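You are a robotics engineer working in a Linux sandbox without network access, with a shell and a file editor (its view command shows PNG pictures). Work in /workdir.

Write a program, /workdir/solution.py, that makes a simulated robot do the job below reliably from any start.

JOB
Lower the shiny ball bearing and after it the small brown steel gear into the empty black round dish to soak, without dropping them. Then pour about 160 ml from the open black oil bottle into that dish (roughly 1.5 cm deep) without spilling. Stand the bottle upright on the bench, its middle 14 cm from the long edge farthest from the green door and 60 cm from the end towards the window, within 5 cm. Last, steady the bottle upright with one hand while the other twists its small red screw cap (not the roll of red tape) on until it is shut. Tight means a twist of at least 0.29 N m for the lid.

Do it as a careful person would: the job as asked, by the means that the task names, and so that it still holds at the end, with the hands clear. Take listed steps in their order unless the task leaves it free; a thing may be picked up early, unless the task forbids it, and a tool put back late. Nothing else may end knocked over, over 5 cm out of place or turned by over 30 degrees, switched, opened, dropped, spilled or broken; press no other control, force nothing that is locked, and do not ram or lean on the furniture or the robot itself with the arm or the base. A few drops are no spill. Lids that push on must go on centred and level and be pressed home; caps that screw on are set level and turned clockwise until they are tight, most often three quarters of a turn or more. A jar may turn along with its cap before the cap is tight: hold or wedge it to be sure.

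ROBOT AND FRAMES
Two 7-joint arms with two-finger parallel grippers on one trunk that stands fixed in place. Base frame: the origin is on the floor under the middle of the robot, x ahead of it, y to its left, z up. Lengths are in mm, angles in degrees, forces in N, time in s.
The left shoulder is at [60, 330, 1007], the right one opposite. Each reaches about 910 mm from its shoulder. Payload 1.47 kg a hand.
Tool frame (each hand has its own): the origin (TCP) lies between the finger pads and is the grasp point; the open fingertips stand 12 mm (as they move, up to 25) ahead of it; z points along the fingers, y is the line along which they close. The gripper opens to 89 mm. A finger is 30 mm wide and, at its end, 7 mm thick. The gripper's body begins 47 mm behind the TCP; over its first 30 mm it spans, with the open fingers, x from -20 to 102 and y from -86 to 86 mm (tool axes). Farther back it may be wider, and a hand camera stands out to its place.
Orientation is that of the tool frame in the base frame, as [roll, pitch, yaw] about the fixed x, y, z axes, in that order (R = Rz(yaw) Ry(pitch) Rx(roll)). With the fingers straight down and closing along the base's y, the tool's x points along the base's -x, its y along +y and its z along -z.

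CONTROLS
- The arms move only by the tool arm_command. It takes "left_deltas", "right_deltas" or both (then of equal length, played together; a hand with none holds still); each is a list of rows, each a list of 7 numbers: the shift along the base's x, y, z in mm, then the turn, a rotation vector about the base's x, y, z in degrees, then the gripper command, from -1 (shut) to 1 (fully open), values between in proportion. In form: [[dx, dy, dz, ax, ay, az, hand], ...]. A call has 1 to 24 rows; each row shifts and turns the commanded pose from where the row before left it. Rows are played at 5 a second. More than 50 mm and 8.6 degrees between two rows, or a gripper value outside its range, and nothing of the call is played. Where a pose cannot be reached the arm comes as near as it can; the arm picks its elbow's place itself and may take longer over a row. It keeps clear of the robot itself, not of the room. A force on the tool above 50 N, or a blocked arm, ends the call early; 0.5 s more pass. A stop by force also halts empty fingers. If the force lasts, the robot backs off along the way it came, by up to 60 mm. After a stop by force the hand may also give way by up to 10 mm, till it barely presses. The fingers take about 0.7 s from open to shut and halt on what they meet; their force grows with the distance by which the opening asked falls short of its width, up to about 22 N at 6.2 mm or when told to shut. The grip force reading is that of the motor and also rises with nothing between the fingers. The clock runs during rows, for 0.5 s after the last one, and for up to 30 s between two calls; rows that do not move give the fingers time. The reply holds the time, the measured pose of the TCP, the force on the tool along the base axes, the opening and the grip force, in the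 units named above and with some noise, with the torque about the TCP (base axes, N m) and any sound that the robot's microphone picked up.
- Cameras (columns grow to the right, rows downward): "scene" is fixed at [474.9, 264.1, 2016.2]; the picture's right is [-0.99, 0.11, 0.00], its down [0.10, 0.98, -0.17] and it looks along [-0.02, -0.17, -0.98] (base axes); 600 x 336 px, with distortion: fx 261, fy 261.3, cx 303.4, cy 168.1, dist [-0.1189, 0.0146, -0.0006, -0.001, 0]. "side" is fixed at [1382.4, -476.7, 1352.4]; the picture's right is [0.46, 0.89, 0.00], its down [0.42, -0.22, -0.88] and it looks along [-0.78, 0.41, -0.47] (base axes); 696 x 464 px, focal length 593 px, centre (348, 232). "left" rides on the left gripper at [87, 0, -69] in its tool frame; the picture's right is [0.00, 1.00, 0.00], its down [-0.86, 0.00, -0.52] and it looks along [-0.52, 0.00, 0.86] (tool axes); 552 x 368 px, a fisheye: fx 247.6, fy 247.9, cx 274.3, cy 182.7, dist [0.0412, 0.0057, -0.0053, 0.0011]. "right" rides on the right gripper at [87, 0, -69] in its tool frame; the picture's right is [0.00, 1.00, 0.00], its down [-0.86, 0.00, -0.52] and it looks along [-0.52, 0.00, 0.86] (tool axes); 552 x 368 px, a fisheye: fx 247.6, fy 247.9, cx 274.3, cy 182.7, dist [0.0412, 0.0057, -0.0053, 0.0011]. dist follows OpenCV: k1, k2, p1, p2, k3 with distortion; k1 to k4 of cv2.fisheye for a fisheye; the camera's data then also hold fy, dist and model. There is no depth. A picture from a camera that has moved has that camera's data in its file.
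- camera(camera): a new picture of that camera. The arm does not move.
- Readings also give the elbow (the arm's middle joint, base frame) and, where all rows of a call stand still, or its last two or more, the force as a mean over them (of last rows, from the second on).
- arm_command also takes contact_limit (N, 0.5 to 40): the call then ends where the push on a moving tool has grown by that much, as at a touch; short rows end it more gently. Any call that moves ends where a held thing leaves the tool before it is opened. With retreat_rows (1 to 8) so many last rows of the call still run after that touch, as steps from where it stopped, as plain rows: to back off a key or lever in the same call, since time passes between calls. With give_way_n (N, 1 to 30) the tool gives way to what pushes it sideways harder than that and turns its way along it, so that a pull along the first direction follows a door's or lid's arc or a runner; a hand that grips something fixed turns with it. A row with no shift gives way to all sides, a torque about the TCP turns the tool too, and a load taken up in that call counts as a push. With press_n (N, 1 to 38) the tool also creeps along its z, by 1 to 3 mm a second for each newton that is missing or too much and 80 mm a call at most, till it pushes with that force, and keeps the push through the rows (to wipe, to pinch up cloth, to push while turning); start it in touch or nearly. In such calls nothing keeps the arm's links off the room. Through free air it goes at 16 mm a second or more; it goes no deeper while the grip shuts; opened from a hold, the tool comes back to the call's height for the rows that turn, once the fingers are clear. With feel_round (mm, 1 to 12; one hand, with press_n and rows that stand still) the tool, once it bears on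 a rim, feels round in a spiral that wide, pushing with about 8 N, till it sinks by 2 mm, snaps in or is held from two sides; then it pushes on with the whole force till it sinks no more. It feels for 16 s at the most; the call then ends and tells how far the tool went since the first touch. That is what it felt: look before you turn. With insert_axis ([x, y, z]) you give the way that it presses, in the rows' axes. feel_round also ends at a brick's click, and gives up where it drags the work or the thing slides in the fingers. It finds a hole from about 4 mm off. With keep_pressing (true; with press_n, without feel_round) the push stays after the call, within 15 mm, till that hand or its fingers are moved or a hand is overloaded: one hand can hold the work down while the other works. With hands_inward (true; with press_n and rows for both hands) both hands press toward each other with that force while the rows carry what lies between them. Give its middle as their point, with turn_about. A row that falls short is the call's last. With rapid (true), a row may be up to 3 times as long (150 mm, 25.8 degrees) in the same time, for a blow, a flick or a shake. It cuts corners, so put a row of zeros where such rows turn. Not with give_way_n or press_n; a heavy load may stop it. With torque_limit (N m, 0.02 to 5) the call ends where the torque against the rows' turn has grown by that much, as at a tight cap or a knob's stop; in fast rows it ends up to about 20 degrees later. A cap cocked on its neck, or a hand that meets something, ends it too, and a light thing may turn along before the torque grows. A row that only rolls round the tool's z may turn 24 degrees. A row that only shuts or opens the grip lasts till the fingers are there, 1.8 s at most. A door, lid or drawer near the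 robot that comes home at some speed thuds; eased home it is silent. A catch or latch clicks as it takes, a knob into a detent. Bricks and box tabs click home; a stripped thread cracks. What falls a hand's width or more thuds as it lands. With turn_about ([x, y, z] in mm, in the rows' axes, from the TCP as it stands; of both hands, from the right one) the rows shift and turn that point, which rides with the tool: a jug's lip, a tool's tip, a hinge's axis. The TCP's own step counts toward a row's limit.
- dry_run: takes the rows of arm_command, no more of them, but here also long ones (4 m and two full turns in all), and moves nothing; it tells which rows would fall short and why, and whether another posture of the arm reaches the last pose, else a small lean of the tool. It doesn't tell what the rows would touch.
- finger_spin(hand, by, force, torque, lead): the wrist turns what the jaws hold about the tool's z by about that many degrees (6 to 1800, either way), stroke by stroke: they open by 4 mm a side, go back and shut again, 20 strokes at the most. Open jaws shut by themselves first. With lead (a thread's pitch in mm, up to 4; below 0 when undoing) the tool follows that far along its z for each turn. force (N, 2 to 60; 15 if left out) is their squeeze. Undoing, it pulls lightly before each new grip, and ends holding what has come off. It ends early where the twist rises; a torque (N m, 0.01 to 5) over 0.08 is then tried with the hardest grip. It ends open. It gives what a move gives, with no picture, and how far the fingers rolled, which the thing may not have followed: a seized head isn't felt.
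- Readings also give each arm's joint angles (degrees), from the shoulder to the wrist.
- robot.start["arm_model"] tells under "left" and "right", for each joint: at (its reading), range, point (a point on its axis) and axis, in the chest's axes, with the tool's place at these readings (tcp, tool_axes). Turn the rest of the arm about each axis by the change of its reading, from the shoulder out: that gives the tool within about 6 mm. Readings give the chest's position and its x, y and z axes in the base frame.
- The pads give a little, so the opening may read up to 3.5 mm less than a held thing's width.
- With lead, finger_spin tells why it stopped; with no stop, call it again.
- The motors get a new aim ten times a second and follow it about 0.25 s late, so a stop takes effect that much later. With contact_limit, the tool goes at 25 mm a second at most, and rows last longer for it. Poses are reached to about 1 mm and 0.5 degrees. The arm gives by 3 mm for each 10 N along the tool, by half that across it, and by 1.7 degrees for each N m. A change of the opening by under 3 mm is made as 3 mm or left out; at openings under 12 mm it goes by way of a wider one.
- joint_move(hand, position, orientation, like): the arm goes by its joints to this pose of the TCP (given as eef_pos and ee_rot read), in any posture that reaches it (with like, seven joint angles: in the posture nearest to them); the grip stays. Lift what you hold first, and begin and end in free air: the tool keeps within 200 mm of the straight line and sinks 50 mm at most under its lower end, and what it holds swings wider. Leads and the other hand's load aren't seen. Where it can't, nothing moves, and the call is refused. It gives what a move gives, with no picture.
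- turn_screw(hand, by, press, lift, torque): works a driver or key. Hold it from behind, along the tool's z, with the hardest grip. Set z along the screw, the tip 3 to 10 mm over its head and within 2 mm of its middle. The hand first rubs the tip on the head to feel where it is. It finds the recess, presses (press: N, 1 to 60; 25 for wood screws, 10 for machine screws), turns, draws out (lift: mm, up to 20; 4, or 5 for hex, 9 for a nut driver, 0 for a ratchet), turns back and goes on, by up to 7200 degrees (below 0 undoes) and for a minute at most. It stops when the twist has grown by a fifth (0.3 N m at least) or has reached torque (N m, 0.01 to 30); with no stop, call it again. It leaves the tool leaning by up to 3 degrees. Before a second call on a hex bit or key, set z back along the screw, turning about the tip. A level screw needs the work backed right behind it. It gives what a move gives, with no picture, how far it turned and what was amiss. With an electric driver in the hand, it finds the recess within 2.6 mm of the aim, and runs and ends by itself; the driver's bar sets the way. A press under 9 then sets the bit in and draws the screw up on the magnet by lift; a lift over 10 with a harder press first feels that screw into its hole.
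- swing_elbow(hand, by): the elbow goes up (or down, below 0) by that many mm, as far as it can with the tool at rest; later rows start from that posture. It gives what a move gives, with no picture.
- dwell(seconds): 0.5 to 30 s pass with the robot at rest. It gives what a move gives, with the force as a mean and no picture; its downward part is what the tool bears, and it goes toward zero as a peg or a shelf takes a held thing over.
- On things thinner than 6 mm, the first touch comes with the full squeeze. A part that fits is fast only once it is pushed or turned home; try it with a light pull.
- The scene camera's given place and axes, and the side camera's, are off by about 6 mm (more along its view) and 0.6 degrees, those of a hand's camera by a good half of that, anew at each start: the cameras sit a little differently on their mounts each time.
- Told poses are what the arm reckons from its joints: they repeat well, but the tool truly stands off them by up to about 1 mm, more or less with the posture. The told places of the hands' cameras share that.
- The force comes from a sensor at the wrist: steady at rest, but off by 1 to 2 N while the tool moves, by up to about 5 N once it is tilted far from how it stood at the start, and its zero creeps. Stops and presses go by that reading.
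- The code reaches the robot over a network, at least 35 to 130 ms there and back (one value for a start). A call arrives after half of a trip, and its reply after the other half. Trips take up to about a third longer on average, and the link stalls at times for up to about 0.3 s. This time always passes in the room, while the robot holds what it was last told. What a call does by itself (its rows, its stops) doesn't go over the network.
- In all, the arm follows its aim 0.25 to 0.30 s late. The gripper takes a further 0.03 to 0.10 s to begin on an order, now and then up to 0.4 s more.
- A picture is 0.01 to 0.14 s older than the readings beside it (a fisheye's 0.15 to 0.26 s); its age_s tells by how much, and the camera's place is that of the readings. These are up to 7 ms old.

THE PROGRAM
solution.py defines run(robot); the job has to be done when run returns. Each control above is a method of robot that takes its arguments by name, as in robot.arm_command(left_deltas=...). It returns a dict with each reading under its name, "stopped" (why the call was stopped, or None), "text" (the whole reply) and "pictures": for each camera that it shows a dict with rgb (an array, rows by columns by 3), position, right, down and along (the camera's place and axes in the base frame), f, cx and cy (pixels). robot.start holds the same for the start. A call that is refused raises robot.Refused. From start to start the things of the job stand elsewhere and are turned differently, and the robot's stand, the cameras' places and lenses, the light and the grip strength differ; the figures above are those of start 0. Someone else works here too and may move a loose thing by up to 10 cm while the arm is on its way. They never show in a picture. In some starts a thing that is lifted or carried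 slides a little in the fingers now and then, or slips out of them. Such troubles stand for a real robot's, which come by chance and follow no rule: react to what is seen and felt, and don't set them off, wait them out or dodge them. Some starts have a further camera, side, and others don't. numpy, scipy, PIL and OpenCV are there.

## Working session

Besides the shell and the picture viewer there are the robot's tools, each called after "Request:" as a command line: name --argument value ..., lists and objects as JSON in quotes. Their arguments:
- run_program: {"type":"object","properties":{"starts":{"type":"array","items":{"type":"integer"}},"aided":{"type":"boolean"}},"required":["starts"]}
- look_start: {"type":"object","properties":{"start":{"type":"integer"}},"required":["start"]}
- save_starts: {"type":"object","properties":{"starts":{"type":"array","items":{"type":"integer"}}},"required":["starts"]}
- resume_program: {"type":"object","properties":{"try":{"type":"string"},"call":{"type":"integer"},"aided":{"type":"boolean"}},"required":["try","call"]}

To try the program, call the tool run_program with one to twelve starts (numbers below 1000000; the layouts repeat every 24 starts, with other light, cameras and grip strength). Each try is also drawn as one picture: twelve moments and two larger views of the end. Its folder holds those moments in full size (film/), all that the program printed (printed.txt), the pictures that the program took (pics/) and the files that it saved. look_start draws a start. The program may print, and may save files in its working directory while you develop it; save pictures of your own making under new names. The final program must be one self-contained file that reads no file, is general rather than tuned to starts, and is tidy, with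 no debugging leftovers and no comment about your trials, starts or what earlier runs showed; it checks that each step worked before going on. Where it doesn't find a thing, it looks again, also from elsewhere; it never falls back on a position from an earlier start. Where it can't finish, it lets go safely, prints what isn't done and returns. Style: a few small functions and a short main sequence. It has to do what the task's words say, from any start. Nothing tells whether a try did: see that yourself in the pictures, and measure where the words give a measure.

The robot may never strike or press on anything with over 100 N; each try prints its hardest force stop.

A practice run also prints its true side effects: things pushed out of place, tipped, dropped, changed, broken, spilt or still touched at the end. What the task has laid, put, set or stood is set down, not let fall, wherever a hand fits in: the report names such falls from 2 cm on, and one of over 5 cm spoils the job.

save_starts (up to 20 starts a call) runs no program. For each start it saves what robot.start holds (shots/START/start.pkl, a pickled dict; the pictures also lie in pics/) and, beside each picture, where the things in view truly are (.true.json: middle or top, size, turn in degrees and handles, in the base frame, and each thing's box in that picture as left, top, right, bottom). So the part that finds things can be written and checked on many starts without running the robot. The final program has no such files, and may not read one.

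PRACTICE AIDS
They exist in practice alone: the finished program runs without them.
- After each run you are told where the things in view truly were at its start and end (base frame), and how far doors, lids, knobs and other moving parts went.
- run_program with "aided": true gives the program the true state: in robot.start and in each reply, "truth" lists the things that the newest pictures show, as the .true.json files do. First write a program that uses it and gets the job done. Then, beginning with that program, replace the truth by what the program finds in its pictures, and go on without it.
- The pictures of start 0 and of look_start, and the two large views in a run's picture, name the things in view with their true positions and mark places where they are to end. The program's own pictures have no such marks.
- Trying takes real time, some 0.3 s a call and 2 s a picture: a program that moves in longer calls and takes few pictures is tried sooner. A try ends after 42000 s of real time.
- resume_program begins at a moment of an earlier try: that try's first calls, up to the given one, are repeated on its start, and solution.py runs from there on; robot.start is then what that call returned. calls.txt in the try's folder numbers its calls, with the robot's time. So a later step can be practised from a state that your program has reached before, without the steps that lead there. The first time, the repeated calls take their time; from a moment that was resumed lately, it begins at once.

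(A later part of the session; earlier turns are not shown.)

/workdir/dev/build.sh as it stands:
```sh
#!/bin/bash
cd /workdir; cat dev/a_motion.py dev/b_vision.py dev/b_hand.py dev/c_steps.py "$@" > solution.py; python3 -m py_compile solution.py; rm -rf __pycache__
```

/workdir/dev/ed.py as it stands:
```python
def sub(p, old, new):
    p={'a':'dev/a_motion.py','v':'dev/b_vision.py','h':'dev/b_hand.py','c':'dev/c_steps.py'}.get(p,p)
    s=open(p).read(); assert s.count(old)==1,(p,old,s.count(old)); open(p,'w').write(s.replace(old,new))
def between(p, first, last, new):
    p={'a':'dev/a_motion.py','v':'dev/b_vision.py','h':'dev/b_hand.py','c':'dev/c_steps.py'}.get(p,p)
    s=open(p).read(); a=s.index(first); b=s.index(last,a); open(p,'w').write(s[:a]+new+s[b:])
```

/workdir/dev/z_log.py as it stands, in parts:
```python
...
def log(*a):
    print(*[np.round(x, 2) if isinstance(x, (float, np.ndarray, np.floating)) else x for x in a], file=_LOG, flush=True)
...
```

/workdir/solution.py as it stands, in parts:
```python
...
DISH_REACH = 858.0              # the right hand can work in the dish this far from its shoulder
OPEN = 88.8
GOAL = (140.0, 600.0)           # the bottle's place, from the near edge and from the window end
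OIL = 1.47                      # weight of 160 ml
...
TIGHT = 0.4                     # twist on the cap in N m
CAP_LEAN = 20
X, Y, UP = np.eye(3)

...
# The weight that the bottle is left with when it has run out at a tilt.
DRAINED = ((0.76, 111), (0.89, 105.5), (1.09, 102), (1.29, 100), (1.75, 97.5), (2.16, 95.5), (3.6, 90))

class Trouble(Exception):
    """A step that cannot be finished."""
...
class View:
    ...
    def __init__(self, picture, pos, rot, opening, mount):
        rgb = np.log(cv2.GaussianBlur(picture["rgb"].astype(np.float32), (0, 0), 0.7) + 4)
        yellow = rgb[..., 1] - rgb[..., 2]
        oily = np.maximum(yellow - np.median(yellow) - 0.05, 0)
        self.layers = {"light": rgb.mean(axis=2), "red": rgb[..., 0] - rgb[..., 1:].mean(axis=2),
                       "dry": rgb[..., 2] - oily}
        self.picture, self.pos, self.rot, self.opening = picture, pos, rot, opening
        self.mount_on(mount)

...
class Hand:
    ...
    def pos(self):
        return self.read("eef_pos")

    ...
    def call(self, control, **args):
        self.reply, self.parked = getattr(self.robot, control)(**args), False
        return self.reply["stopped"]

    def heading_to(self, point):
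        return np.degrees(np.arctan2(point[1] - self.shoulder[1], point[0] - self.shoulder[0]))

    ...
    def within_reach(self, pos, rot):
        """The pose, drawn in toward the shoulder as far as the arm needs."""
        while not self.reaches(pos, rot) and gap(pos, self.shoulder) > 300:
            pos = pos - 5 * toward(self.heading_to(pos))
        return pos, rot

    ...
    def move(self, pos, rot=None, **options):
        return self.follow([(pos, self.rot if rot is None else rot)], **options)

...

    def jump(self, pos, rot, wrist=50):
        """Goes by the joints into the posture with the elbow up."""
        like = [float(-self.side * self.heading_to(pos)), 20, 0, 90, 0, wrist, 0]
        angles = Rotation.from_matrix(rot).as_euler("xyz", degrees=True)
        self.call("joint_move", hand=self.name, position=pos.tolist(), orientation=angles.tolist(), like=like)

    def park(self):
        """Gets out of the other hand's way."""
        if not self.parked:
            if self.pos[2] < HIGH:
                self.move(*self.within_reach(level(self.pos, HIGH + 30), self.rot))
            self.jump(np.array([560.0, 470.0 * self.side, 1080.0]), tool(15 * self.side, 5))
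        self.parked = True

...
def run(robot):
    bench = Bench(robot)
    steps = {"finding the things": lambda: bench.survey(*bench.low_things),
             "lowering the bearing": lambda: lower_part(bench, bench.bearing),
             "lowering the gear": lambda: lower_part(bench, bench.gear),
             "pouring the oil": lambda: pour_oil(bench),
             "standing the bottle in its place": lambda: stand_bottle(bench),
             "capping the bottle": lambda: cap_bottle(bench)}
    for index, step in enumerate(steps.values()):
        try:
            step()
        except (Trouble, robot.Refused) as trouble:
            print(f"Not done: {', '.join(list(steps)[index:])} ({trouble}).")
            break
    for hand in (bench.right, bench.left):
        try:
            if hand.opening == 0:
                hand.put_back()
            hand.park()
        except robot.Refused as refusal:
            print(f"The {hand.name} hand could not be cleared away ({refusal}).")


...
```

Request:
run_program --starts '[12000,24025,36004,48006,60007,72010,84014,96016,108017,120018,132019,144022]'

```text
start 12000: the program ran to its end; ended at 653 s after 489 calls; force stops 0; side effects: none; picture: runs/018_start12000/film.png
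truly, at the start (base frame, mm): new ball bearing middle [505.0, -246.0, 755.0], turned -34.0 degrees; black parts dish middle [785.0, -95.0, 773.0], turned 90.0 degrees; steel gear middle [612.0, -182.0, 756.0], turned 148.0 degrees; oil bottle middle [568.0, 215.0, 861.0], turned 136.0 degrees; bare back strip top [580.0, 100.0, 750.0], turned 90.0 degrees
truly, at the end (base frame, mm): new ball bearing middle [809.0, -88.0, 759.0], turned -27.0 degrees; black parts dish middle [785.0, -95.0, 773.0], turned 90.0 degrees; steel gear middle [771.0, -101.0, 760.0], turned 152.0 degrees; oil bottle middle [594.0, 1.0, 862.0], turned 138.0 degrees; bare back strip top [580.0, 100.0, 750.0], turned 90.0 degrees; tester dial middle [874.0, 535.0, 788.0], turned to 0.0 degrees (shut 0.0, open 110.0); yellow tester middle [860.0, 535.0, 766.0], turned 90.0 degrees; cooler motor shaft middle [893.0, 358.0, 810.0], turned to -0.0 degrees (shut 0.0, open 360.0); red test probe middle [830.0, 598.0, 756.0], turned -180.0 degrees
truly, parts that move: tester dial turns from 0 (shut) to 110 (open) degrees: 0 at the start, 0 to 0 on the way, 0 at the end; cooler motor shaft turns from 0 (shut) to 360 (open) degrees: -0 at the start, -0 to -0 on the way, -0 at the end
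Poured about 168 ml.

start 24025: the program ran to its end; ended at 652 s after 486 calls; force stops 0; side effects: none; picture: runs/018_start24025/film.png
truly, at the start (base frame, mm): new ball bearing middle [760.0, -168.0, 755.0], turned 108.0 degrees; black parts dish middle [883.0, -101.0, 773.0], turned 12.0 degrees; steel gear middle [748.0, -247.0, 756.0], turned -146.0 degrees; oil bottle middle [725.0, 293.0, 861.0], turned -68.0 degrees; bare back strip top [680.0, 150.0, 750.0], turned 90.0 degrees
truly, at the end (base frame, mm): new ball bearing middle [904.0, -96.0, 759.0], turned 111.0 degrees; black parts dish middle [883.0, -101.0, 773.0], turned 12.0 degrees; steel gear middle [865.0, -107.0, 760.0], turned -138.0 degrees; oil bottle middle [689.0, 50.0, 861.0], turned 144.0 degrees; bare back strip top [680.0, 150.0, 750.0], turned 90.0 degrees
truly, parts that move: tester dial turns from 0 (shut) to 110 (open) degrees: 0 at the start, 0 to 0 on the way, 0 at the end; cooler motor shaft turns from 0 (shut) to 360 (open) degrees: -0 at the start, -0 to -0 on the way, -0 at the end
Poured about 164 ml.

start 36004: the program ran to its end; ended at 664 s after 501 calls; force stops 0; side effects: none; picture: runs/018_start36004/film.png
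truly, at the start (base frame, mm): new ball bearing middle [736.0, -257.0, 755.0], turned -86.0 degrees; black parts dish middle [858.0, -131.0, 773.0], turned -113.0 degrees; steel gear middle [672.0, -299.0, 756.0], turned -162.0 degrees; oil bottle middle [646.0, -51.0, 861.0], turned 114.0 degrees; bare back strip top [630.0, 50.0, 750.0], turned 90.0 degrees
truly, at the end (base frame, mm): new ball bearing middle [882.0, -123.0, 759.0], turned -77.0 degrees; black parts dish middle [858.0, -131.0, 773.0], turned -113.0 degrees; steel gear middle [845.0, -134.0, 760.0], turned -151.0 degrees; oil bottle middle [641.0, -48.0, 861.0], turned 138.0 degrees; bare back strip top [630.0, 50.0, 750.0], turned 90.0 degrees; lid middle [641.0, -48.0, 966.0], turned -108.0 degrees
truly, parts that move: tester dial turns from 0 (shut) to 110 (open) degrees: 0 at the start, 0 to 0 on the way, 0 at the end; cooler motor shaft turns from 0 (shut) to 360 (open) degrees: -0 at the start, -0 to -0 on the way, -0 at the end
Poured about 159 ml.
Not done: capping the bottle (it found no way there; nothing moved).

start 48006: the program ran to its end; ended at 662 s after 486 calls; force stops 0; side effects: none; picture: runs/018_start48006/film.png
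truly, at the start (base frame, mm): new ball bearing middle [547.0, 3.0, 755.0], turned -23.0 degrees; black parts dish middle [744.0, -140.0, 773.0], turned -165.0 degrees; steel gear middle [580.0, -260.0, 756.0], turned -67.0 degrees; oil bottle middle [606.0, 239.0, 861.0], turned -94.0 degrees; bare back strip top [580.0, 100.0, 750.0], turned 90.0 degrees; lid middle [550.0, -150.0, 761.0], turned 90.0 degrees
truly, at the end (base frame, mm): new ball bearing middle [766.0, -133.0, 759.0], turned -41.0 degrees; black parts dish middle [744.0, -140.0, 773.0], turned -165.0 degrees; steel gear middle [726.0, -144.0, 760.0], turned -59.0 degrees; oil bottle middle [592.0, 3.0, 861.0], turned 139.0 degrees; bare back strip top [580.0, 100.0, 750.0], turned 90.0 degrees; tester dial middle [874.0, 535.0, 788.0], turned to 0.0 degrees (shut 0.0, open 110.0); yellow tester middle [860.0, 535.0, 766.0], turned 90.0 degrees; cooler motor shaft middle [893.0, 358.0, 810.0], turned to -0.0 degrees (shut 0.0, open 360.0); red test probe middle [830.0, 598.0, 756.0], turned -180.0 degrees
truly, parts that move: tester dial turns from 0 (shut) to 110 (open) degrees: 0 at the start, 0 to 0 on the way, 0 at the end; cooler motor shaft turns from 0 (shut) to 360 (open) degrees: -0 at the start, -0 to -0 on the way, -0 at the end
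Poured about 167 ml.

start 60007: the program ran to its end; ended at 673 s after 486 calls; force stops 0; side effects: none; picture: runs/018_start60007/film.png
truly, at the start (base frame, mm): new ball bearing middle [584.0, -4.0, 755.0], turned 146.0 degrees; black parts dish middle [861.0, -48.0, 773.0], turned 178.0 degrees; steel gear middle [614.0, -311.0, 756.0], turned 56.0 degrees; oil bottle middle [656.0, 311.0, 861.0], turned 79.0 degrees; bare back strip top [630.0, 100.0, 750.0], turned 90.0 degrees; lid middle [600.0, -150.0, 761.0], turned 90.0 degrees
truly, at the end (base frame, mm): new ball bearing middle [882.0, -41.0, 759.0], turned 134.0 degrees; black parts dish middle [861.0, -48.0, 773.0], turned 179.0 degrees; steel gear middle [842.0, -55.0, 760.0], turned 74.0 degrees; oil bottle middle [640.0, 1.0, 861.0], turned -42.0 degrees; bare back strip top [630.0, 100.0, 750.0], turned 90.0 degrees
truly, parts that move: cooler motor shaft turns from 0 (shut) to 360 (open) degrees: -0 at the start, -0 to -0 on the way, -0 at the end; tester dial turns from 0 (shut) to 110 (open) degrees: 0 at the start, 0 to 0 on the way, 0 at the end
Poured about 175 ml.

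start 72010: the program ran to its end; ended at 664 s after 488 calls; force stops 0; side effects: none; picture: runs/018_start72010/film.png
truly, at the start (base frame, mm): new ball bearing middle [630.0, -323.0, 755.0], turned -147.0 degrees; black parts dish middle [730.0, -192.0, 773.0], turned 71.0 degrees; steel gear middle [575.0, -62.0, 756.0], turned -125.0 degrees; oil bottle middle [663.0, 333.0, 861.0], turned -32.0 degrees; bare back strip top [580.0, 100.0, 750.0], turned 90.0 degrees; lid middle [550.0, -150.0, 761.0], turned 90.0 degrees
truly, at the end (base frame, mm): new ball bearing middle [755.0, -187.0, 759.0], turned -136.0 degrees; black parts dish middle [730.0, -192.0, 773.0], turned 71.0 degrees; steel gear middle [718.0, -195.0, 760.0], turned -141.0 degrees; oil bottle middle [594.0, -7.0, 861.0], turned -42.0 degrees; bare back strip top [580.0, 100.0, 750.0], turned 90.0 degrees; tester dial middle [874.0, 535.0, 788.0], turned to 0.0 degrees (shut 0.0, open 110.0); yellow tester middle [860.0, 535.0, 766.0], turned 90.0 degrees; cooler motor shaft middle [893.0, 358.0, 810.0], turned to -0.0 degrees (shut 0.0, open 360.0); red test probe middle [830.0, 598.0, 756.0], turned -180.0 degrees
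truly, parts that move: tester dial turns from 0 (shut) to 110 (open) degrees: 0 at the start, 0 to 0 on the way, 0 at the end; cooler motor shaft turns from 0 (shut) to 360 (open) degrees: -0 at the start, -0 to -0 on the way, -0 at the end
Poured about 165 ml.

start 84014: the program ran to its end; ended at 680 s after 501 calls; force stops 0; side effects: none; picture: runs/018_start84014/film.png
truly, at the start (base frame, mm): new ball bearing middle [738.0, -296.0, 755.0], turned -84.0 degrees; black parts dish middle [891.0, -144.0, 773.0], turned 56.0 degrees; steel gear middle [637.0, -286.0, 756.0], turned 122.0 degrees; oil bottle middle [630.0, -9.0, 861.0], turned -51.0 degrees; bare back strip top [680.0, 100.0, 750.0], turned 90.0 degrees
truly, at the end (base frame, mm): new ball bearing middle [915.0, -139.0, 759.0], turned -74.0 degrees; black parts dish middle [891.0, -144.0, 773.0], turned 56.0 degrees; steel gear middle [876.0, -148.0, 760.0], turned 130.0 degrees; oil bottle middle [689.0, -4.0, 861.0], turned -37.0 degrees; bare back strip top [680.0, 100.0, 750.0], turned 90.0 degrees
truly, parts that move: cooler motor shaft turns from 0 (shut) to 360 (open) degrees: -0 at the start, -0 to -0 on the way, -0 at the end; tester dial turns from 0 (shut) to 110 (open) degrees: 0 at the start, 0 to 0 on the way, 0 at the end
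Poured about 172 ml.

start 96016: the program ran to its end; ended at 648 s after 486 calls; force stops 0; side effects: none; picture: runs/018_start96016/film.png
truly, at the start (base frame, mm): new ball bearing middle [745.0, 110.0, 755.0], turned 160.0 degrees; black parts dish middle [869.0, -96.0, 773.0], turned 105.0 degrees; steel gear middle [755.0, -300.0, 756.0], turned -120.0 degrees; oil bottle middle [794.0, 364.0, 861.0], turned -51.0 degrees; bare back strip top [680.0, 100.0, 750.0], turned 90.0 degrees; lid middle [650.0, -150.0, 761.0], turned 90.0 degrees
truly, at the end (base frame, mm): new ball bearing middle [891.0, -91.0, 759.0], turned 145.0 degrees; black parts dish middle [869.0, -96.0, 773.0], turned 105.0 degrees; steel gear middle [851.0, -100.0, 760.0], turned -106.0 degrees; oil bottle middle [689.0, -2.0, 861.0], turned -38.0 degrees; bare back strip top [680.0, 100.0, 750.0], turned 90.0 degrees
truly, parts that move: cooler motor shaft turns from 0 (shut) to 360 (open) degrees: -0 at the start, -0 to -0 on the way, -0 at the end; tester dial turns from 0 (shut) to 110 (open) degrees: 0 at the start, 0 to 0 on the way, 0 at the end
Poured about 165 ml.

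start 108017: the program ran to its end; ended at 656 s after 488 calls; force stops 0; side effects: none; picture: runs/018_start108017/film.png
truly, at the start (base frame, mm): new ball bearing middle [663.0, -327.0, 755.0], turned -25.0 degrees; black parts dish middle [786.0, -21.0, 773.0], turned 94.0 degrees; steel gear middle [748.0, -220.0, 756.0], turned 110.0 degrees; oil bottle middle [625.0, 213.0, 861.0], turned -140.0 degrees; bare back strip top [630.0, 50.0, 750.0], turned 90.0 degrees
truly, at the end (base frame, mm): new ball bearing middle [808.0, -11.0, 759.0], turned -2.0 degrees; black parts dish middle [786.0, -21.0, 773.0], turned 94.0 degrees; steel gear middle [771.0, -27.0, 760.0], turned 125.0 degrees; oil bottle middle [640.0, -54.0, 861.0], turned 137.0 degrees; bare back strip top [630.0, 50.0, 750.0], turned 90.0 degrees; lid middle [640.0, -54.0, 966.0], turned -111.0 degrees
truly, parts that move: tester dial turns from 0 (shut) to 110 (open) degrees: 0 at the start, 0 to 0 on the way, 0 at the end; cooler motor shaft turns from 0 (shut) to 360 (open) degrees: -0 at the start, -0 to -0 on the way, -0 at the end
Poured about 151 ml.

start 120018: the program ran to its end; ended at 697 s after 487 calls; force stops 0; side effects: none; picture: runs/018_start120018/film.png
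truly, at the start (base frame, mm): new ball bearing middle [571.0, -281.0, 755.0], turned 154.0 degrees; black parts dish middle [869.0, -269.0, 773.0], turned 176.0 degrees; steel gear middle [724.0, -431.0, 756.0], turned -69.0 degrees; oil bottle middle [713.0, 241.0, 861.0], turned -43.0 degrees; bare back strip top [680.0, 50.0, 750.0], turned 90.0 degrees
truly, at the end (base frame, mm): new ball bearing middle [893.0, -266.0, 759.0], turned 153.0 degrees; black parts dish middle [869.0, -269.0, 773.0], turned 176.0 degrees; steel gear middle [854.0, -271.0, 760.0], turned -56.0 degrees; oil bottle middle [690.0, -48.0, 861.0], turned -42.0 degrees; bare back strip top [680.0, 50.0, 750.0], turned 90.0 degrees
truly, parts that move: tester dial turns from 0 (shut) to 110 (open) degrees: 0 at the start, 0 to 0 on the way, 0 at the end; cooler motor shaft turns from 0 (shut) to 360 (open) degrees: -0 at the start, -0 to -0 on the way, -0 at the end
Poured about 160 ml.

start 132019: the program ran to its end; ended at 633 s after 486 calls; force stops 0; side effects: none; picture: runs/018_start132019/film.png
truly, at the start (base frame, mm): new ball bearing middle [660.0, -117.0, 755.0], turned -10.0 degrees; black parts dish middle [826.0, -47.0, 773.0], turned 8.0 degrees; steel gear middle [659.0, 28.0, 756.0], turned 126.0 degrees; oil bottle middle [735.0, 283.0, 861.0], turned -103.0 degrees; bare back strip top [630.0, 150.0, 750.0], turned 90.0 degrees
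truly, at the end (base frame, mm): new ball bearing middle [848.0, -38.0, 759.0], turned -9.0 degrees; black parts dish middle [826.0, -47.0, 773.0], turned 9.0 degrees; steel gear middle [810.0, -53.0, 760.0], turned 116.0 degrees; oil bottle middle [646.0, 51.0, 861.0], turned 145.0 degrees; bare back strip top [630.0, 150.0, 750.0], turned 90.0 degrees; lid middle [646.0, 51.0, 966.0], turned -113.0 degrees
truly, parts that move: cooler motor shaft turns from 0 (shut) to 360 (open) degrees: -0 at the start, -0 to -0 on the way, -0 at the end; tester dial turns from 0 (shut) to 110 (open) degrees: 0 at the start, 0 to 0 on the way, 0 at the end
Poured about 159 ml.

start 144022: the program ran to its end; ended at 729 s after 524 calls; force stops 0; side effects: none; picture: runs/018_start144022/film.png
truly, at the start (base frame, mm): new ball bearing middle [585.0, 46.0, 755.0], turned -81.0 degrees; black parts dish middle [850.0, 50.0, 773.0], turned 90.0 degrees; steel gear middle [791.0, -208.0, 756.0], turned -122.0 degrees; oil bottle middle [608.0, 369.0, 861.0], turned -39.0 degrees; bare back strip top [680.0, 150.0, 750.0], turned 90.0 degrees
truly, at the end (base frame, mm): new ball bearing middle [847.0, 48.0, 759.0], turned -91.0 degrees; black parts dish middle [826.0, 38.0, 773.0], turned 90.0 degrees; steel gear middle [810.0, 30.0, 760.0], turned -107.0 degrees; oil bottle middle [687.0, 49.0, 861.0], turned -34.0 degrees; bare back strip top [680.0, 150.0, 750.0], turned 90.0 degrees
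truly, parts that move: cooler motor shaft turns from 0 (shut) to 360 (open) degrees: -0 at the start, -0 to -0 on the way, -0 at the end; tester dial turns from 0 (shut) to 110 (open) degrees: 0 at the start, 0 to 0 on the way, 0 at the end
Poured about 171 ml.
```

```bash
cd /workdir; tail -16 runs/018_start36004/log.txt | cut -c1-260; echo; for s in runs/018_*; do echo "${s#runs/018_}: $(grep -E '^(WEIGHT|POUR|FAIL|Trace)' $s/log.txt | tr '\n' ' ')"; done; grep -l REFUSED runs/01[3-8]*/log.txt; grep -hE "^SEE" runs/018_*/log.txt | awk '{for(i=1;i<=NF;i++) if($i=="moved" && ($(i+1)=="None" || $(i+1)+0>10)) print}' | cut -c1-160 | head
```

```text
487 rt5152 t643.5 r cap_bottle/twist_cap p 639.2 -46.9 985.4 F -0.2 -0.3 0.3 M 0.05 -0.02 0.0 w 39.2 q 22 19 5 96 -6 45 10 stopped in row 15 (right hand): the torque grew by the amount asked; the commanded pose is now the measured one
488 rt5156 t644.5 r cap_bottle/twist_cap/grip p 639.2 -46.8 985.5 F -0.4 -0.3 0.3 M 0.05 -0.04 0.01 w 52.5 q 22 19 6 96 -6 45 10
489 rt5162 t646.5 r cap_bottle/twist_cap p 641.2 -48.2 984.2 F -0.1 0.1 0.2 M 0.0 -0.02 -0.01 w 52.5 q 8 23 17 90 7 52 -43
490 rt5167 t648.1 r cap_bottle/twist_cap/grip p 641.0 -48.1 984.4 F -0.2 0.2 0.3 M -0.01 0.0 0.0 w 39.6 q 8 23 17 90 7 52 -43
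491 rt5171 t649.1 r cap_bottle/twist_cap p 640.6 -48.0 984.4 F 0.4 0.4 0.4 M -0.02 -0.03 -0.33 w 39.6 q 9 23 16 91 7 51 -39 stopped in row 3 (right hand): the torque grew by the amount asked; the commanded pose is now the measured one
OK twist_cap
492 rt5174 t650.1 r put_back/let_go/grip p 640.5 -47.7 984.5 F -0.4 -0.2 0.5 M 0.01 -0.05 -0.01 w 67.7 q 9 23 16 91 7 51 -40
493 rt5176 t650.9 r lift_off/put_back/let_go p 638.3 -51.3 995.1 F -0.4 0.0 0.1 M 0.0 -0.05 -0.02 w 67.7 q 9 22 16 90 7 53 -40
494 rt5181 t652.3 r put_back/let_go/rise p 638.2 -51.5 1051.4 F -0.5 -0.1 0.8 M -0.02 -0.05 -0.01 w 67.7 q 9 21 16 83 7 61 -39
495 rt5187 t654.5 r lift_off/park/jump p 561.6 -468.6 1079.4 F -0.1 -0.6 0.2 M 0.1 -0.01 0.0 w 67.7 q -9 4 -6 95 1 76 -1
496 rt5189 t655.7 l cap_bottle/let_go/grip p 622.6 -31.2 836.7 F 0.8 -0.5 0.3 M 0.04 0.13 0.02 w 88.8 q 44 56 -22 113 -17 -66 22
497 rt5191 t657.7 l cap_bottle/let_go p 571.5 14.7 855.2 F 0.9 -0.7 0.2 M 0.03 0.13 0.03 w 88.8 q 45 48 -24 129 -18 -75 19
498 rt5193 t659.1 l cap_bottle/let_go/rise p 571.5 14.6 909.5 F 0.7 -0.7 0.3 M 0.04 0.13 0.04 w 88.8 q 47 38 -27 133 -22 -69 21
499 rt5195 t660.6 l cap_bottle/park p 571.8 14.8 1060.2 F 0.8 -0.6 0.3 M 0.04 0.13 0.03 w 88.8 q 47 10 -29 134 -36 -46 26
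500 joint_move REFUSED it found no way there; nothing moved {'hand': 'left', 'position': [560.0, 470.0, 1080.0], 'orientation': [180.0, -5.000000000000007, 15.000000000000009], 'like': [-15.642246457208728, 20, 0, 90, 0, 50, 0]}
501 rt5200 t663.8 l park/jump p 559.5 470.3 1080.0 F 0.5 -0.4 0.2 M 0.04 0.07 0.0 w 88.8 q -10 4 -6 95 0 76 -1

start108017: WEIGHT 2.54 POUR 102.28 WEIGHT 1.16 
start12000: WEIGHT 2.52 POUR 102.66 WEIGHT 0.98 
start120018: WEIGHT 2.8 POUR 99.8 WEIGHT 1.33 
start132019: WEIGHT 2.52 POUR 102.67 WEIGHT 1.07 
start144022: WEIGHT 2.81 POUR 99.72 WEIGHT 1.24 
start24025: WEIGHT 3.02 POUR 98.57 WEIGHT 1.51 
start36004: WEIGHT 2.72 POUR 100.45 WEIGHT 1.25 
start48006: WEIGHT 2.53 POUR 102.61 WEIGHT 0.99 
start60007: WEIGHT 2.45 POUR 104.0 WEIGHT 0.84 
start72010: WEIGHT 3.13 POUR 98.0 WEIGHT 1.61 
start84014: WEIGHT 2.46 POUR 103.73 WEIGHT 0.88 
start96016: WEIGHT 3.04 POUR 98.5 WEIGHT 1.52 
runs/018_start36004/log.txt
SEE shift_bottle/carry_by_neck/calibrate bottle 0.93 [740.12 283.79 750.  ] moved 10.11 
SEE lower_part/pick/calibrate bearing 0.99 [546.53  -2.73 750.  ] moved 10.65 
```

View /workdir/runs/018_start36004/film.png

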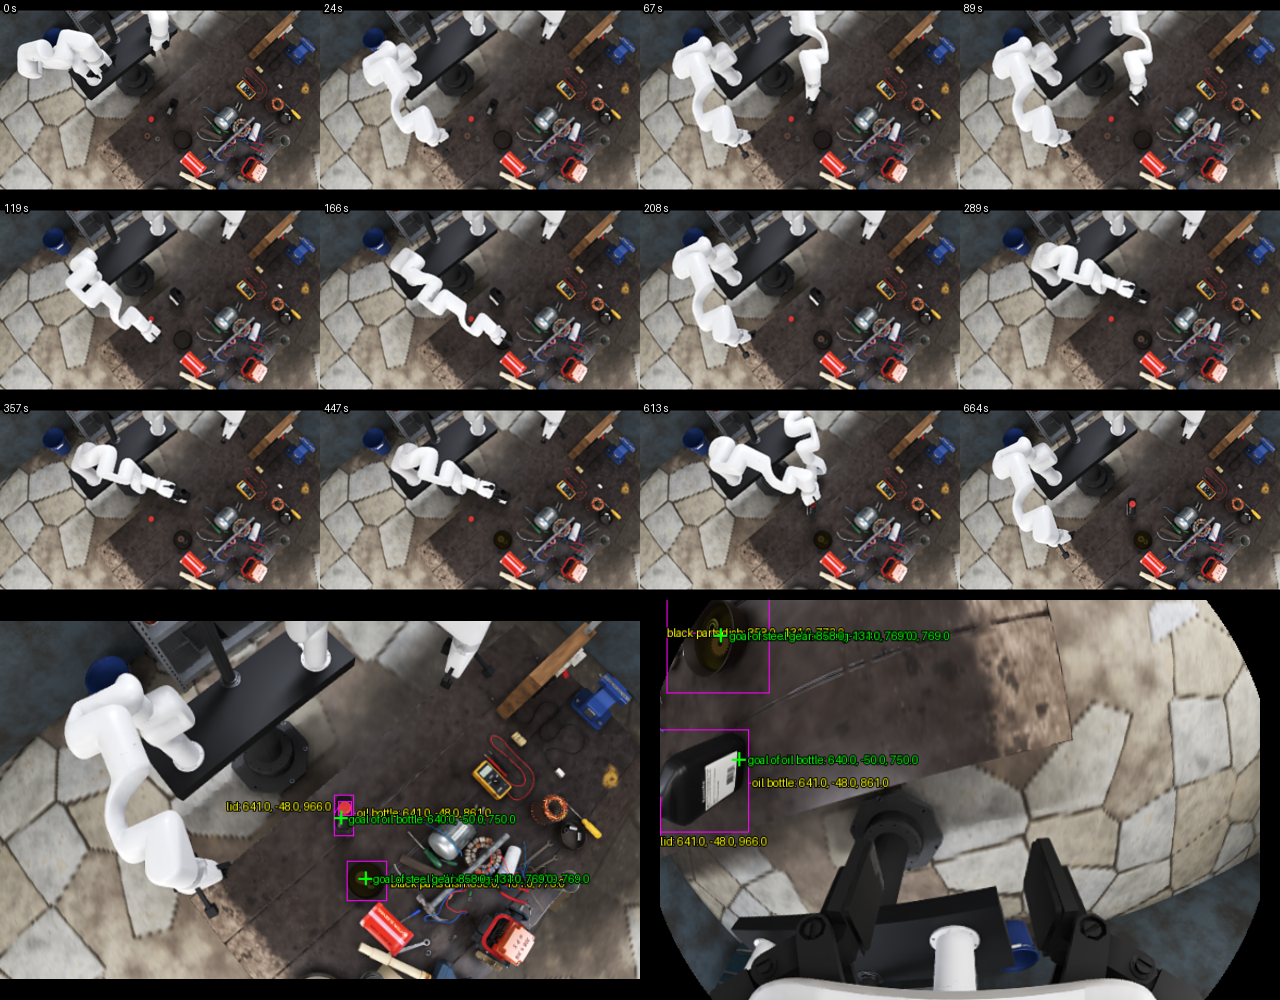

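```bash
cd /workdir; python3 - <<'E'
import glob,re,numpy as np
P=[]
for run in sorted(glob.glob('runs/01[568]_*')):
    ev=[l.split() for l in open(run+'/log.txt') if l.startswith(('WEIGHT','POUR'))]
    if len(ev)>=3 and ev[1][0]=='POUR': P.append((float(ev[1][1]),float(ev[2][1]),float(ev[0][1]),run[5:]))
P.sort()
T=((0.76, 111), (0.89, 105.5), (1.09, 102), (1.29, 100), (1.75, 97.5), (2.16, 95.5), (3.6, 90))
w,t=np.array(T).T
for p in P: print(p, round(p[1]-np.interp(p[0],t[::-1],w[::-1]),2))
A=np.array([p[:3] for p in P]); 
from scipy.optimize import least_squares
f=lambda c,t:c[0]+c[1]*np.exp(-(t-100)/c[2])
r=least_squares(lambda c:f(c,A[:,0])-A[:,1],[.7,.6,4]); print(r.x,np.std(r.fun))
print([(x,round(f(r.x,x),2)) for x in (111,108,105.5,104,103,102,101,100,99,98,97.5,96.5,95.5,93,90)])
E
```

```text
(95.44, 2.13, 3.14, '015_start25') -0.05
(95.46, 2.17, 3.14, '015_start101') -0.0
(95.53, 2.16, 3.13, '015_start99') 0.01
(96.21, 2.02, 3.02, '015_start96') 0.01
(96.52, 1.82, 2.97, '015_start102') -0.13
(96.8, 1.81, 2.92, '015_start10') -0.08
(97.14, 1.79, 2.88, '015_start1') -0.03
(97.62, 1.72, 2.83, '015_start103') -0.01
(97.71, 1.79, 3.14, '016_start12') 0.08
(98.0, 1.61, 3.13, '018_start72010') -0.05
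(98.38, 1.6, 2.76, '015_start100') 0.01
(98.5, 1.52, 3.04, '018_start96016') -0.05
(98.57, 1.51, 3.02, '018_start24025') -0.04
(98.59, 1.61, 2.99, '016_start8') 0.06
(99.02, 1.45, 2.7, '015_start104') -0.02
(99.11, 1.36, 2.9, '016_start23') -0.09
(99.31, 1.42, 2.67, '015_start98') 0.0
(99.46, 1.3, 2.84, '016_start2') -0.09
(99.56, 1.32, 2.82, '016_start20') -0.05
(99.72, 1.24, 2.81, '018_start144022') -0.1
(99.8, 1.33, 2.8, '018_start120018') 0.0
(99.8, 1.34, 2.78, '016_start5') 0.01
(99.93, 1.31, 2.75, '016_start3') 0.01
(100.09, 1.38, 2.73, '016_start13') 0.1
(100.31, 1.2, 2.71, '016_start9') -0.06
(100.45, 1.25, 2.72, '018_start36004') 0.01
(101.07, 1.24, 2.62, '016_start15') 0.06
(101.82, 1.11, 2.54, '016_start21') 0.0
(101.9, 1.2, 2.53, '016_start11') 0.1
(102.09, 1.04, 2.5, '015_start97') -0.04
(102.28, 1.16, 2.54, '018_start108017') 0.09
(102.61, 0.99, 2.53, '018_start48006') -0.07
(102.66, 0.98, 2.52, '018_start12000') -0.07
(102.67, 1.07, 2.52, '018_start132019') 0.02
(103.73, 0.88, 2.46, '018_start84014') -0.11
(104.0, 0.84, 2.45, '018_start60007') -0.14
[0.32595722 0.98649823 7.35813307] 0.05747762647746122
[(111, np.float64(0.55)), (108, np.float64(0.66)), (105.5, np.float64(0.79)), (104, np.float64(0.9)), (103, np.float64(0.98)), (102, np.float64(1.08)), (101, np.float64(1.19)), (100, np.float64(1.31)), (99, np.float64(1.46)), (98, np.float64(1.62)), (97.5, np.float64(1.71)), (96.5, np.float64(1.91)), (95.5, np.float64(2.14)), (93, np.float64(2.88)), (90, np.float64(4.17))]
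```

```bash
cd /workdir; cat > /tmp/e3.py <<'E'
import sys; sys.path.insert(0,'dev')
from ed import *
sub('a','DRAINED = ((0.76, 111), (0.89, 105.5), (1.09, 102), (1.29, 100), (1.75, 97.5), (2.16, 95.5), (3.6, 90))',
 'DRAINED = ((0.72, 109), (0.90, 104), (1.08, 102), (1.30, 100), (1.71, 97.5), (2.14, 95.5), (3.6, 90))')
between('h','    def jump(self','    def park(self','''    def jump(self, pos, rot, wrist=50):
        """Goes by the joints into the posture with the elbow up; if refused, asks again from nearer by."""
        like = [float(-self.side * self.heading_to(pos)), 20, 0, 90, 0, wrist, 0]
        angles = Rotation.from_matrix(rot).as_euler("xyz", degrees=True).tolist()
        for _ in range(5):
            try:
                return self.call("joint_move", hand=self.name, position=pos.tolist(), orientation=angles, like=like)
            except self.robot.Refused:
                self.move(*self.within_reach(0.9 * self.pos + 0.1 * pos, self.rot))
        raise Trouble(f"the {self.name} arm finds no way")

''')
sub('c','''        except robot.Refused as refusal:
            print(f"The {hand.name} hand could not be cleared away ({refusal}).")''','''        except (Trouble, robot.Refused) as trouble:
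            print(f"Not done: clearing the {hand.name} hand away ({trouble}).")''')
sub('v','''        self.layers = {"light": rgb.mean(axis=2), "red": rgb[..., 0] - rgb[..., 1:].mean(axis=2),
                       "dry": rgb[..., 2] - oily}
''','''        self.layers = {"light": rgb.mean(axis=2),
                       "red": rgb[..., 0] - rgb[..., 1:].mean(axis=2),
                       "dry": rgb[..., 2] - oily}       # light, but with the oil's yellow glints dark
''')
sub('a','''OPEN = 88.8
''','''OPEN = 88.8                     # the fingers' widest opening
''')
sub('a','''CAP_LEAN = 20
''','''CAP_LEAN = 20                   # of the hand that holds the cap
''')
E
python3 /tmp/e3.py; dev/build.sh; wc solution.py; python3 -m pyflakes solution.py 2>&1 | head; awk 'length>120' solution.py; grep -nE "open\(|pickle|truth|print\(" solution.py; md5sum solution.py; cp solution.py dev/final_candidate.py; python3 -c "print([s%24 for s in (240004,252002,264003,276005,288008,300009,312011,324012,336013,348015,360020,372021)])"
```

```text
  987  5462 43893 solution.py
python3.13: No module named pyflakes
869:    print(f"Poured about {160 * (1 - short / OIL):.0f} ml.")
871:        print("Not done: that is not the 160 ml asked for.")
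979:            print(f"Not done: {', '.join(list(steps)[index:])} ({trouble}).")
987:            print(f"Not done: clearing the {hand.name} hand away ({trouble}).")
6ef9b65d16bbf803b6d189a2afa1b916  solution.py
[4, 2, 3, 5, 8, 9, 11, 12, 13, 15, 20, 21]
```

Request:
run_program --starts '[240004,252002,264003,276005,288008,300009,312011,324012,336013,348015,360020,372021]'

```text
start 240004: the program ran to its end; ended at 718 s after 502 calls; force stops 0; side effects: none; picture: runs/019_start240004/film.png
truly, at the start (base frame, mm): new ball bearing middle [736.0, -257.0, 755.0], turned -86.0 degrees; black parts dish middle [858.0, -131.0, 773.0], turned -113.0 degrees; steel gear middle [672.0, -299.0, 756.0], turned -162.0 degrees; oil bottle middle [646.0, -51.0, 861.0], turned 114.0 degrees; bare back strip top [630.0, 50.0, 750.0], turned 90.0 degrees
truly, at the end (base frame, mm): black parts dish middle [858.0, -131.0, 773.0], turned -113.0 degrees; steel gear middle [843.0, -134.0, 760.0], turned -151.0 degrees; oil bottle middle [638.0, -57.0, 861.0], turned 136.0 degrees; bare back strip top [630.0, 50.0, 750.0], turned 90.0 degrees; lid middle [638.0, -57.0, 966.0], turned -111.0 degrees
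truly, parts that move: tester dial turns from 0 (shut) to 110 (open) degrees: 0 at the start, 0 to 0 on the way, 0 at the end; cooler motor shaft turns from 0 (shut) to 360 (open) degrees: -0 at the start, -0 to -0 on the way, -0 at the end
Poured about 156 ml.

start 252002: the program ran to its end; ended at 653 s after 489 calls; force stops 0; side effects: none; picture: runs/019_start252002/film.png
truly, at the start (base frame, mm): new ball bearing middle [695.0, 114.0, 755.0], turned 92.0 degrees; black parts dish middle [819.0, -201.0, 773.0], turned 101.0 degrees; steel gear middle [661.0, -294.0, 756.0], turned -74.0 degrees; oil bottle middle [637.0, 334.0, 861.0], turned -37.0 degrees; bare back strip top [630.0, 100.0, 750.0], turned 90.0 degrees
truly, at the end (base frame, mm): new ball bearing middle [843.0, -195.0, 759.0], turned 67.0 degrees; black parts dish middle [819.0, -201.0, 773.0], turned 101.0 degrees; steel gear middle [803.0, -202.0, 760.0], turned -67.0 degrees; oil bottle middle [640.0, -5.0, 861.0], turned -40.0 degrees; bare back strip top [630.0, 100.0, 750.0], turned 90.0 degrees
truly, parts that move: cooler motor shaft turns from 0 (shut) to 360 (open) degrees: -0 at the start, -0 to -0 on the way, -0 at the end; tester dial turns from 0 (shut) to 110 (open) degrees: 0 at the start, 0 to 0 on the way, 0 at the end
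Poured about 150 ml.

start 264003: the program ran to its end; ended at 650 s after 487 calls; force stops 0; side effects: none; picture: runs/019_start264003/film.png
truly, at the start (base frame, mm): new ball bearing middle [572.0, -245.0, 755.0], turned 172.0 degrees; black parts dish middle [846.0, -194.0, 773.0], turned 7.0 degrees; steel gear middle [520.0, -94.0, 756.0], turned -15.0 degrees; oil bottle middle [700.0, 265.0, 861.0], turned -152.0 degrees; bare back strip top [630.0, 100.0, 750.0], turned 90.0 degrees; lid middle [600.0, -150.0, 761.0], turned 90.0 degrees
truly, at the end (base frame, mm): new ball bearing middle [870.0, -192.0, 759.0], turned 173.0 degrees; black parts dish middle [846.0, -194.0, 773.0], turned 7.0 degrees; steel gear middle [830.0, -198.0, 760.0], turned -34.0 degrees; oil bottle middle [642.0, -9.0, 861.0], turned 140.0 degrees; bare back strip top [630.0, 100.0, 750.0], turned 90.0 degrees
truly, parts that move: cooler motor shaft turns from 0 (shut) to 360 (open) degrees: -0 at the start, -0 to -0 on the way, -0 at the end; tester dial turns from 0 (shut) to 110 (open) degrees: 0 at the start, 0 to 0 on the way, 0 at the end
Poured about 155 ml.

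start 276005: the program ran to its end; ended at 662 s after 487 calls; force stops 0; side effects: none; picture: runs/019_start276005/film.png
truly, at the start (base frame, mm): new ball bearing middle [632.0, 79.0, 755.0], turned -177.0 degrees; black parts dish middle [851.0, -58.0, 773.0], turned -57.0 degrees; steel gear middle [657.0, -201.0, 756.0], turned 93.0 degrees; oil bottle middle [713.0, 371.0, 861.0], turned 122.0 degrees; bare back strip top [630.0, 150.0, 750.0], turned 90.0 degrees; lid middle [600.0, -100.0, 761.0], turned 90.0 degrees
truly, at the end (base frame, mm): new ball bearing middle [874.0, -48.0, 759.0], turned 167.0 degrees; black parts dish middle [851.0, -58.0, 773.0], turned -57.0 degrees; steel gear middle [836.0, -63.0, 760.0], turned 99.0 degrees; oil bottle middle [643.0, 48.0, 861.0], turned -35.0 degrees; bare back strip top [630.0, 150.0, 750.0], turned 90.0 degrees; lid middle [643.0, 48.0, 966.0], turned -113.0 degrees
truly, parts that move: cooler motor shaft turns from 0 (shut) to 360 (open) degrees: -0 at the start, -0 to -0 on the way, -0 at the end; tester dial turns from 0 (shut) to 110 (open) degrees: 0 at the start, 0 to 0 on the way, 0 at the end
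Poured about 167 ml.

start 288008: the program ran to its end; ended at 670 s after 502 calls; force stops 0; side effects: none; picture: runs/019_start288008/film.png
truly, at the start (base frame, mm): new ball bearing middle [649.0, -391.0, 755.0], turned 155.0 degrees; black parts dish middle [792.0, -173.0, 773.0], turned -15.0 degrees; steel gear middle [599.0, -25.0, 756.0], turned 3.0 degrees; oil bottle middle [490.0, 24.0, 861.0], turned -96.0 degrees; bare back strip top [580.0, 50.0, 750.0], turned 90.0 degrees; lid middle [550.0, -200.0, 761.0], turned 90.0 degrees
truly, at the end (base frame, mm): new ball bearing middle [816.0, -168.0, 759.0], turned 174.0 degrees; black parts dish middle [792.0, -173.0, 773.0], turned -15.0 degrees; steel gear middle [778.0, -177.0, 760.0], turned -15.0 degrees; oil bottle middle [590.0, -55.0, 861.0], turned 135.0 degrees; bare back strip top [580.0, 50.0, 750.0], turned 90.0 degrees; tester dial middle [874.0, 485.0, 788.0], turned to 0.0 degrees (shut 0.0, open 110.0); lid middle [590.0, -55.0, 966.0], turned -113.0 degrees; yellow tester middle [860.0, 485.0, 766.0], turned 90.0 degrees; red test probe middle [830.0, 548.0, 756.0], turned -180.0 degrees; black test probe middle [830.0, 572.0, 756.0], turned -180.0 degrees
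truly, parts that move: tester dial turns from 0 (shut) to 110 (open) degrees: 0 at the start, 0 to 0 on the way, 0 at the end; cooler motor shaft turns from 0 (shut) to 360 (open) degrees: -0 at the start, -0 to -0 on the way, -0 at the end
Poured about 149 ml.

start 300009: the program ran to its end; ended at 659 s after 487 calls; force stops 0; side effects: none; picture: runs/019_start300009/film.png
truly, at the start (base frame, mm): new ball bearing middle [680.0, -176.0, 755.0], turned 87.0 degrees; black parts dish middle [837.0, -193.0, 773.0], turned -127.0 degrees; steel gear middle [528.0, -178.0, 756.0], turned 26.0 degrees; oil bottle middle [678.0, 86.0, 861.0], turned 119.0 degrees; bare back strip top [630.0, 50.0, 750.0], turned 90.0 degrees
truly, at the end (base frame, mm): new ball bearing middle [861.0, -190.0, 759.0], turned 83.0 degrees; black parts dish middle [837.0, -193.0, 773.0], turned -127.0 degrees; steel gear middle [820.0, -196.0, 760.0], turned 18.0 degrees; oil bottle middle [640.0, -56.0, 861.0], turned -46.0 degrees; bare back strip top [630.0, 50.0, 750.0], turned 90.0 degrees; lid middle [640.0, -56.0, 966.0], turned -111.0 degrees
truly, parts that move: tester dial turns from 0 (shut) to 110 (open) degrees: 0 at the start, 0 to 0 on the way, 0 at the end; cooler motor shaft turns from 0 (shut) to 360 (open) degrees: -0 at the start, -0 to -0 on the way, -0 at the end
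Poured about 151 ml.

start 312011: the program ran to its end; ended at 659 s after 486 calls; force stops 0; side effects: none; picture: runs/019_start312011/film.png
truly, at the start (base frame, mm): new ball bearing middle [626.0, 56.0, 755.0], turned -135.0 degrees; black parts dish middle [800.0, 50.0, 773.0], turned 90.0 degrees; steel gear middle [594.0, -217.0, 756.0], turned 68.0 degrees; oil bottle middle [582.0, 345.0, 861.0], turned 79.0 degrees; bare back strip top [630.0, 150.0, 750.0], turned 90.0 degrees; lid middle [600.0, -100.0, 761.0], turned 90.0 degrees
truly, at the end (base frame, mm): new ball bearing middle [822.0, 60.0, 759.0], turned -142.0 degrees; black parts dish middle [800.0, 50.0, 773.0], turned 90.0 degrees; steel gear middle [786.0, 42.0, 760.0], turned 84.0 degrees; oil bottle middle [644.0, 51.0, 861.0], turned -36.0 degrees; bare back strip top [630.0, 150.0, 750.0], turned 90.0 degrees; lid middle [644.0, 51.0, 966.0], turned -114.0 degrees
truly, parts that move: cooler motor shaft turns from 0 (shut) to 360 (open) degrees: -0 at the start, -0 to -0 on the way, -0 at the end; tester dial turns from 0 (shut) to 110 (open) degrees: 0 at the start, 0 to 0 on the way, 0 at the end
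Poured about 152 ml.

start 324012: the program ran to its end; ended at 675 s after 487 calls; force stops 0; side effects: none; picture: runs/019_start324012/film.png
truly, at the start (base frame, mm): new ball bearing middle [604.0, -307.0, 755.0], turned 173.0 degrees; black parts dish middle [839.0, -157.0, 773.0], turned 47.0 degrees; steel gear middle [707.0, -316.0, 756.0], turned -112.0 degrees; oil bottle middle [729.0, 312.0, 861.0], turned -133.0 degrees; bare back strip top [630.0, 50.0, 750.0], turned 90.0 degrees; lid middle [600.0, -200.0, 761.0], turned 90.0 degrees
truly, at the end (base frame, mm): new ball bearing middle [862.0, -151.0, 759.0], turned -179.0 degrees; black parts dish middle [839.0, -157.0, 773.0], turned 47.0 degrees; steel gear middle [822.0, -160.0, 760.0], turned -99.0 degrees; oil bottle middle [645.0, -45.0, 861.0], turned 137.0 degrees; bare back strip top [630.0, 50.0, 750.0], turned 90.0 degrees; lid middle [645.0, -45.0, 966.0], turned -110.0 degrees
truly, parts that move: tester dial turns from 0 (shut) to 110 (open) degrees: 0 at the start, 0 to 0 on the way, 0 at the end; cooler motor shaft turns from 0 (shut) to 360 (open) degrees: -0 at the start, -0 to -0 on the way, -0 at the end
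Poured about 162 ml.

start 336013: the program ran to its end; ended at 691 s after 502 calls; force stops 0; side effects: none; picture: runs/019_start336013/film.png
truly, at the start (base frame, mm): new ball bearing middle [735.0, -9.0, 755.0], turned -135.0 degrees; black parts dish middle [839.0, -147.0, 773.0], turned -176.0 degrees; steel gear middle [580.0, -285.0, 756.0], turned 89.0 degrees; oil bottle middle [720.0, 143.0, 861.0], turned 170.0 degrees; bare back strip top [630.0, 100.0, 750.0], turned 90.0 degrees
truly, at the end (base frame, mm): new ball bearing middle [863.0, -142.0, 759.0], turned -148.0 degrees; black parts dish middle [839.0, -147.0, 773.0], turned -176.0 degrees; steel gear middle [825.0, -151.0, 760.0], turned 96.0 degrees; oil bottle middle [643.0, -2.0, 861.0], turned 140.0 degrees; bare back strip top [630.0, 100.0, 750.0], turned 90.0 degrees
truly, parts that move: cooler motor shaft turns from 0 (shut) to 360 (open) degrees: -0 at the start, -0 to -0 on the way, -0 at the end; tester dial turns from 0 (shut) to 110 (open) degrees: 0 at the start, 0 to 0 on the way, 0 at the end
Poured about 152 ml.

start 348015: the program ran to its end; ended at 670 s after 487 calls; force stops 0; side effects: none; picture: runs/019_start348015/film.png
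truly, at the start (base frame, mm): new ball bearing middle [736.0, -301.0, 755.0], turned -126.0 degrees; black parts dish middle [809.0, -39.0, 773.0], turned -82.0 degrees; steel gear middle [677.0, -150.0, 756.0], turned 20.0 degrees; oil bottle middle [613.0, 308.0, 861.0], turned 56.0 degrees; bare back strip top [630.0, 100.0, 750.0], turned 90.0 degrees
truly, at the end (base frame, mm): new ball bearing middle [832.0, -31.0, 759.0], turned -108.0 degrees; black parts dish middle [809.0, -39.0, 773.0], turned -82.0 degrees; steel gear middle [795.0, -45.0, 760.0], turned 25.0 degrees; oil bottle middle [639.0, -6.0, 861.0], turned -40.0 degrees; bare back strip top [630.0, 100.0, 750.0], turned 90.0 degrees
truly, parts that move: cooler motor shaft turns from 0 (shut) to 360 (open) degrees: -0 at the start, -0 to -0 on the way, -0 at the end; tester dial turns from 0 (shut) to 110 (open) degrees: 0 at the start, 0 to 0 on the way, 0 at the end
Poured about 156 ml.

start 360020: the program ran to its end; ended at 671 s after 487 calls; force stops 0; side effects: none; picture: runs/019_start360020/film.png
truly, at the start (base frame, mm): new ball bearing middle [561.0, -2.0, 755.0], turned 137.0 degrees; black parts dish middle [805.0, -127.0, 773.0], turned -178.0 degrees; steel gear middle [503.0, -281.0, 756.0], turned -161.0 degrees; oil bottle middle [548.0, 344.0, 861.0], turned -148.0 degrees; bare back strip top [580.0, 100.0, 750.0], turned 90.0 degrees
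truly, at the end (base frame, mm): new ball bearing middle [828.0, -121.0, 759.0], turned 119.0 degrees; black parts dish middle [805.0, -127.0, 773.0], turned -178.0 degrees; steel gear middle [789.0, -132.0, 760.0], turned -151.0 degrees; oil bottle middle [598.0, 0.0, 861.0], turned 139.0 degrees; bare back strip top [580.0, 100.0, 750.0], turned 90.0 degrees; tester dial middle [874.0, 535.0, 788.0], turned to 0.0 degrees (shut 0.0, open 110.0); yellow tester middle [860.0, 535.0, 766.0], turned 90.0 degrees; cooler motor shaft middle [893.0, 358.0, 810.0], turned to -0.0 degrees (shut 0.0, open 360.0); red test probe middle [830.0, 598.0, 756.0], turned -180.0 degrees
truly, parts that move: tester dial turns from 0 (shut) to 110 (open) degrees: 0 at the start, 0 to 0 on the way, 0 at the end; cooler motor shaft turns from 0 (shut) to 360 (open) degrees: -0 at the start, -0 to -0 on the way, -0 at the end
Poured about 152 ml.

start 372021: the program ran to its end; ended at 675 s after 486 calls; force stops 0; side effects: none; picture: runs/019_start372021/film.png
truly, at the start (base frame, mm): new ball bearing middle [535.0, -77.0, 755.0], turned -76.0 degrees; black parts dish middle [818.0, -145.0, 773.0], turned -143.0 degrees; steel gear middle [635.0, -347.0, 756.0], turned -79.0 degrees; oil bottle middle [683.0, 263.0, 861.0], turned -49.0 degrees; bare back strip top [630.0, 100.0, 750.0], turned 90.0 degrees; lid middle [600.0, -150.0, 761.0], turned 90.0 degrees
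truly, at the end (base frame, mm): new ball bearing middle [842.0, -138.0, 759.0], turned -91.0 degrees; black parts dish middle [818.0, -145.0, 773.0], turned -143.0 degrees; steel gear middle [803.0, -148.0, 760.0], turned -63.0 degrees; oil bottle middle [642.0, 2.0, 861.0], turned 139.0 degrees; bare back strip top [630.0, 100.0, 750.0], turned 90.0 degrees
truly, parts that move: cooler motor shaft turns from 0 (shut) to 360 (open) degrees: -0 at the start, -0 to -0 on the way, -0 at the end; tester dial turns from 0 (shut) to 110 (open) degrees: 0 at the start, 0 to 0 on the way, 0 at the end
Poured about 158 ml.
```

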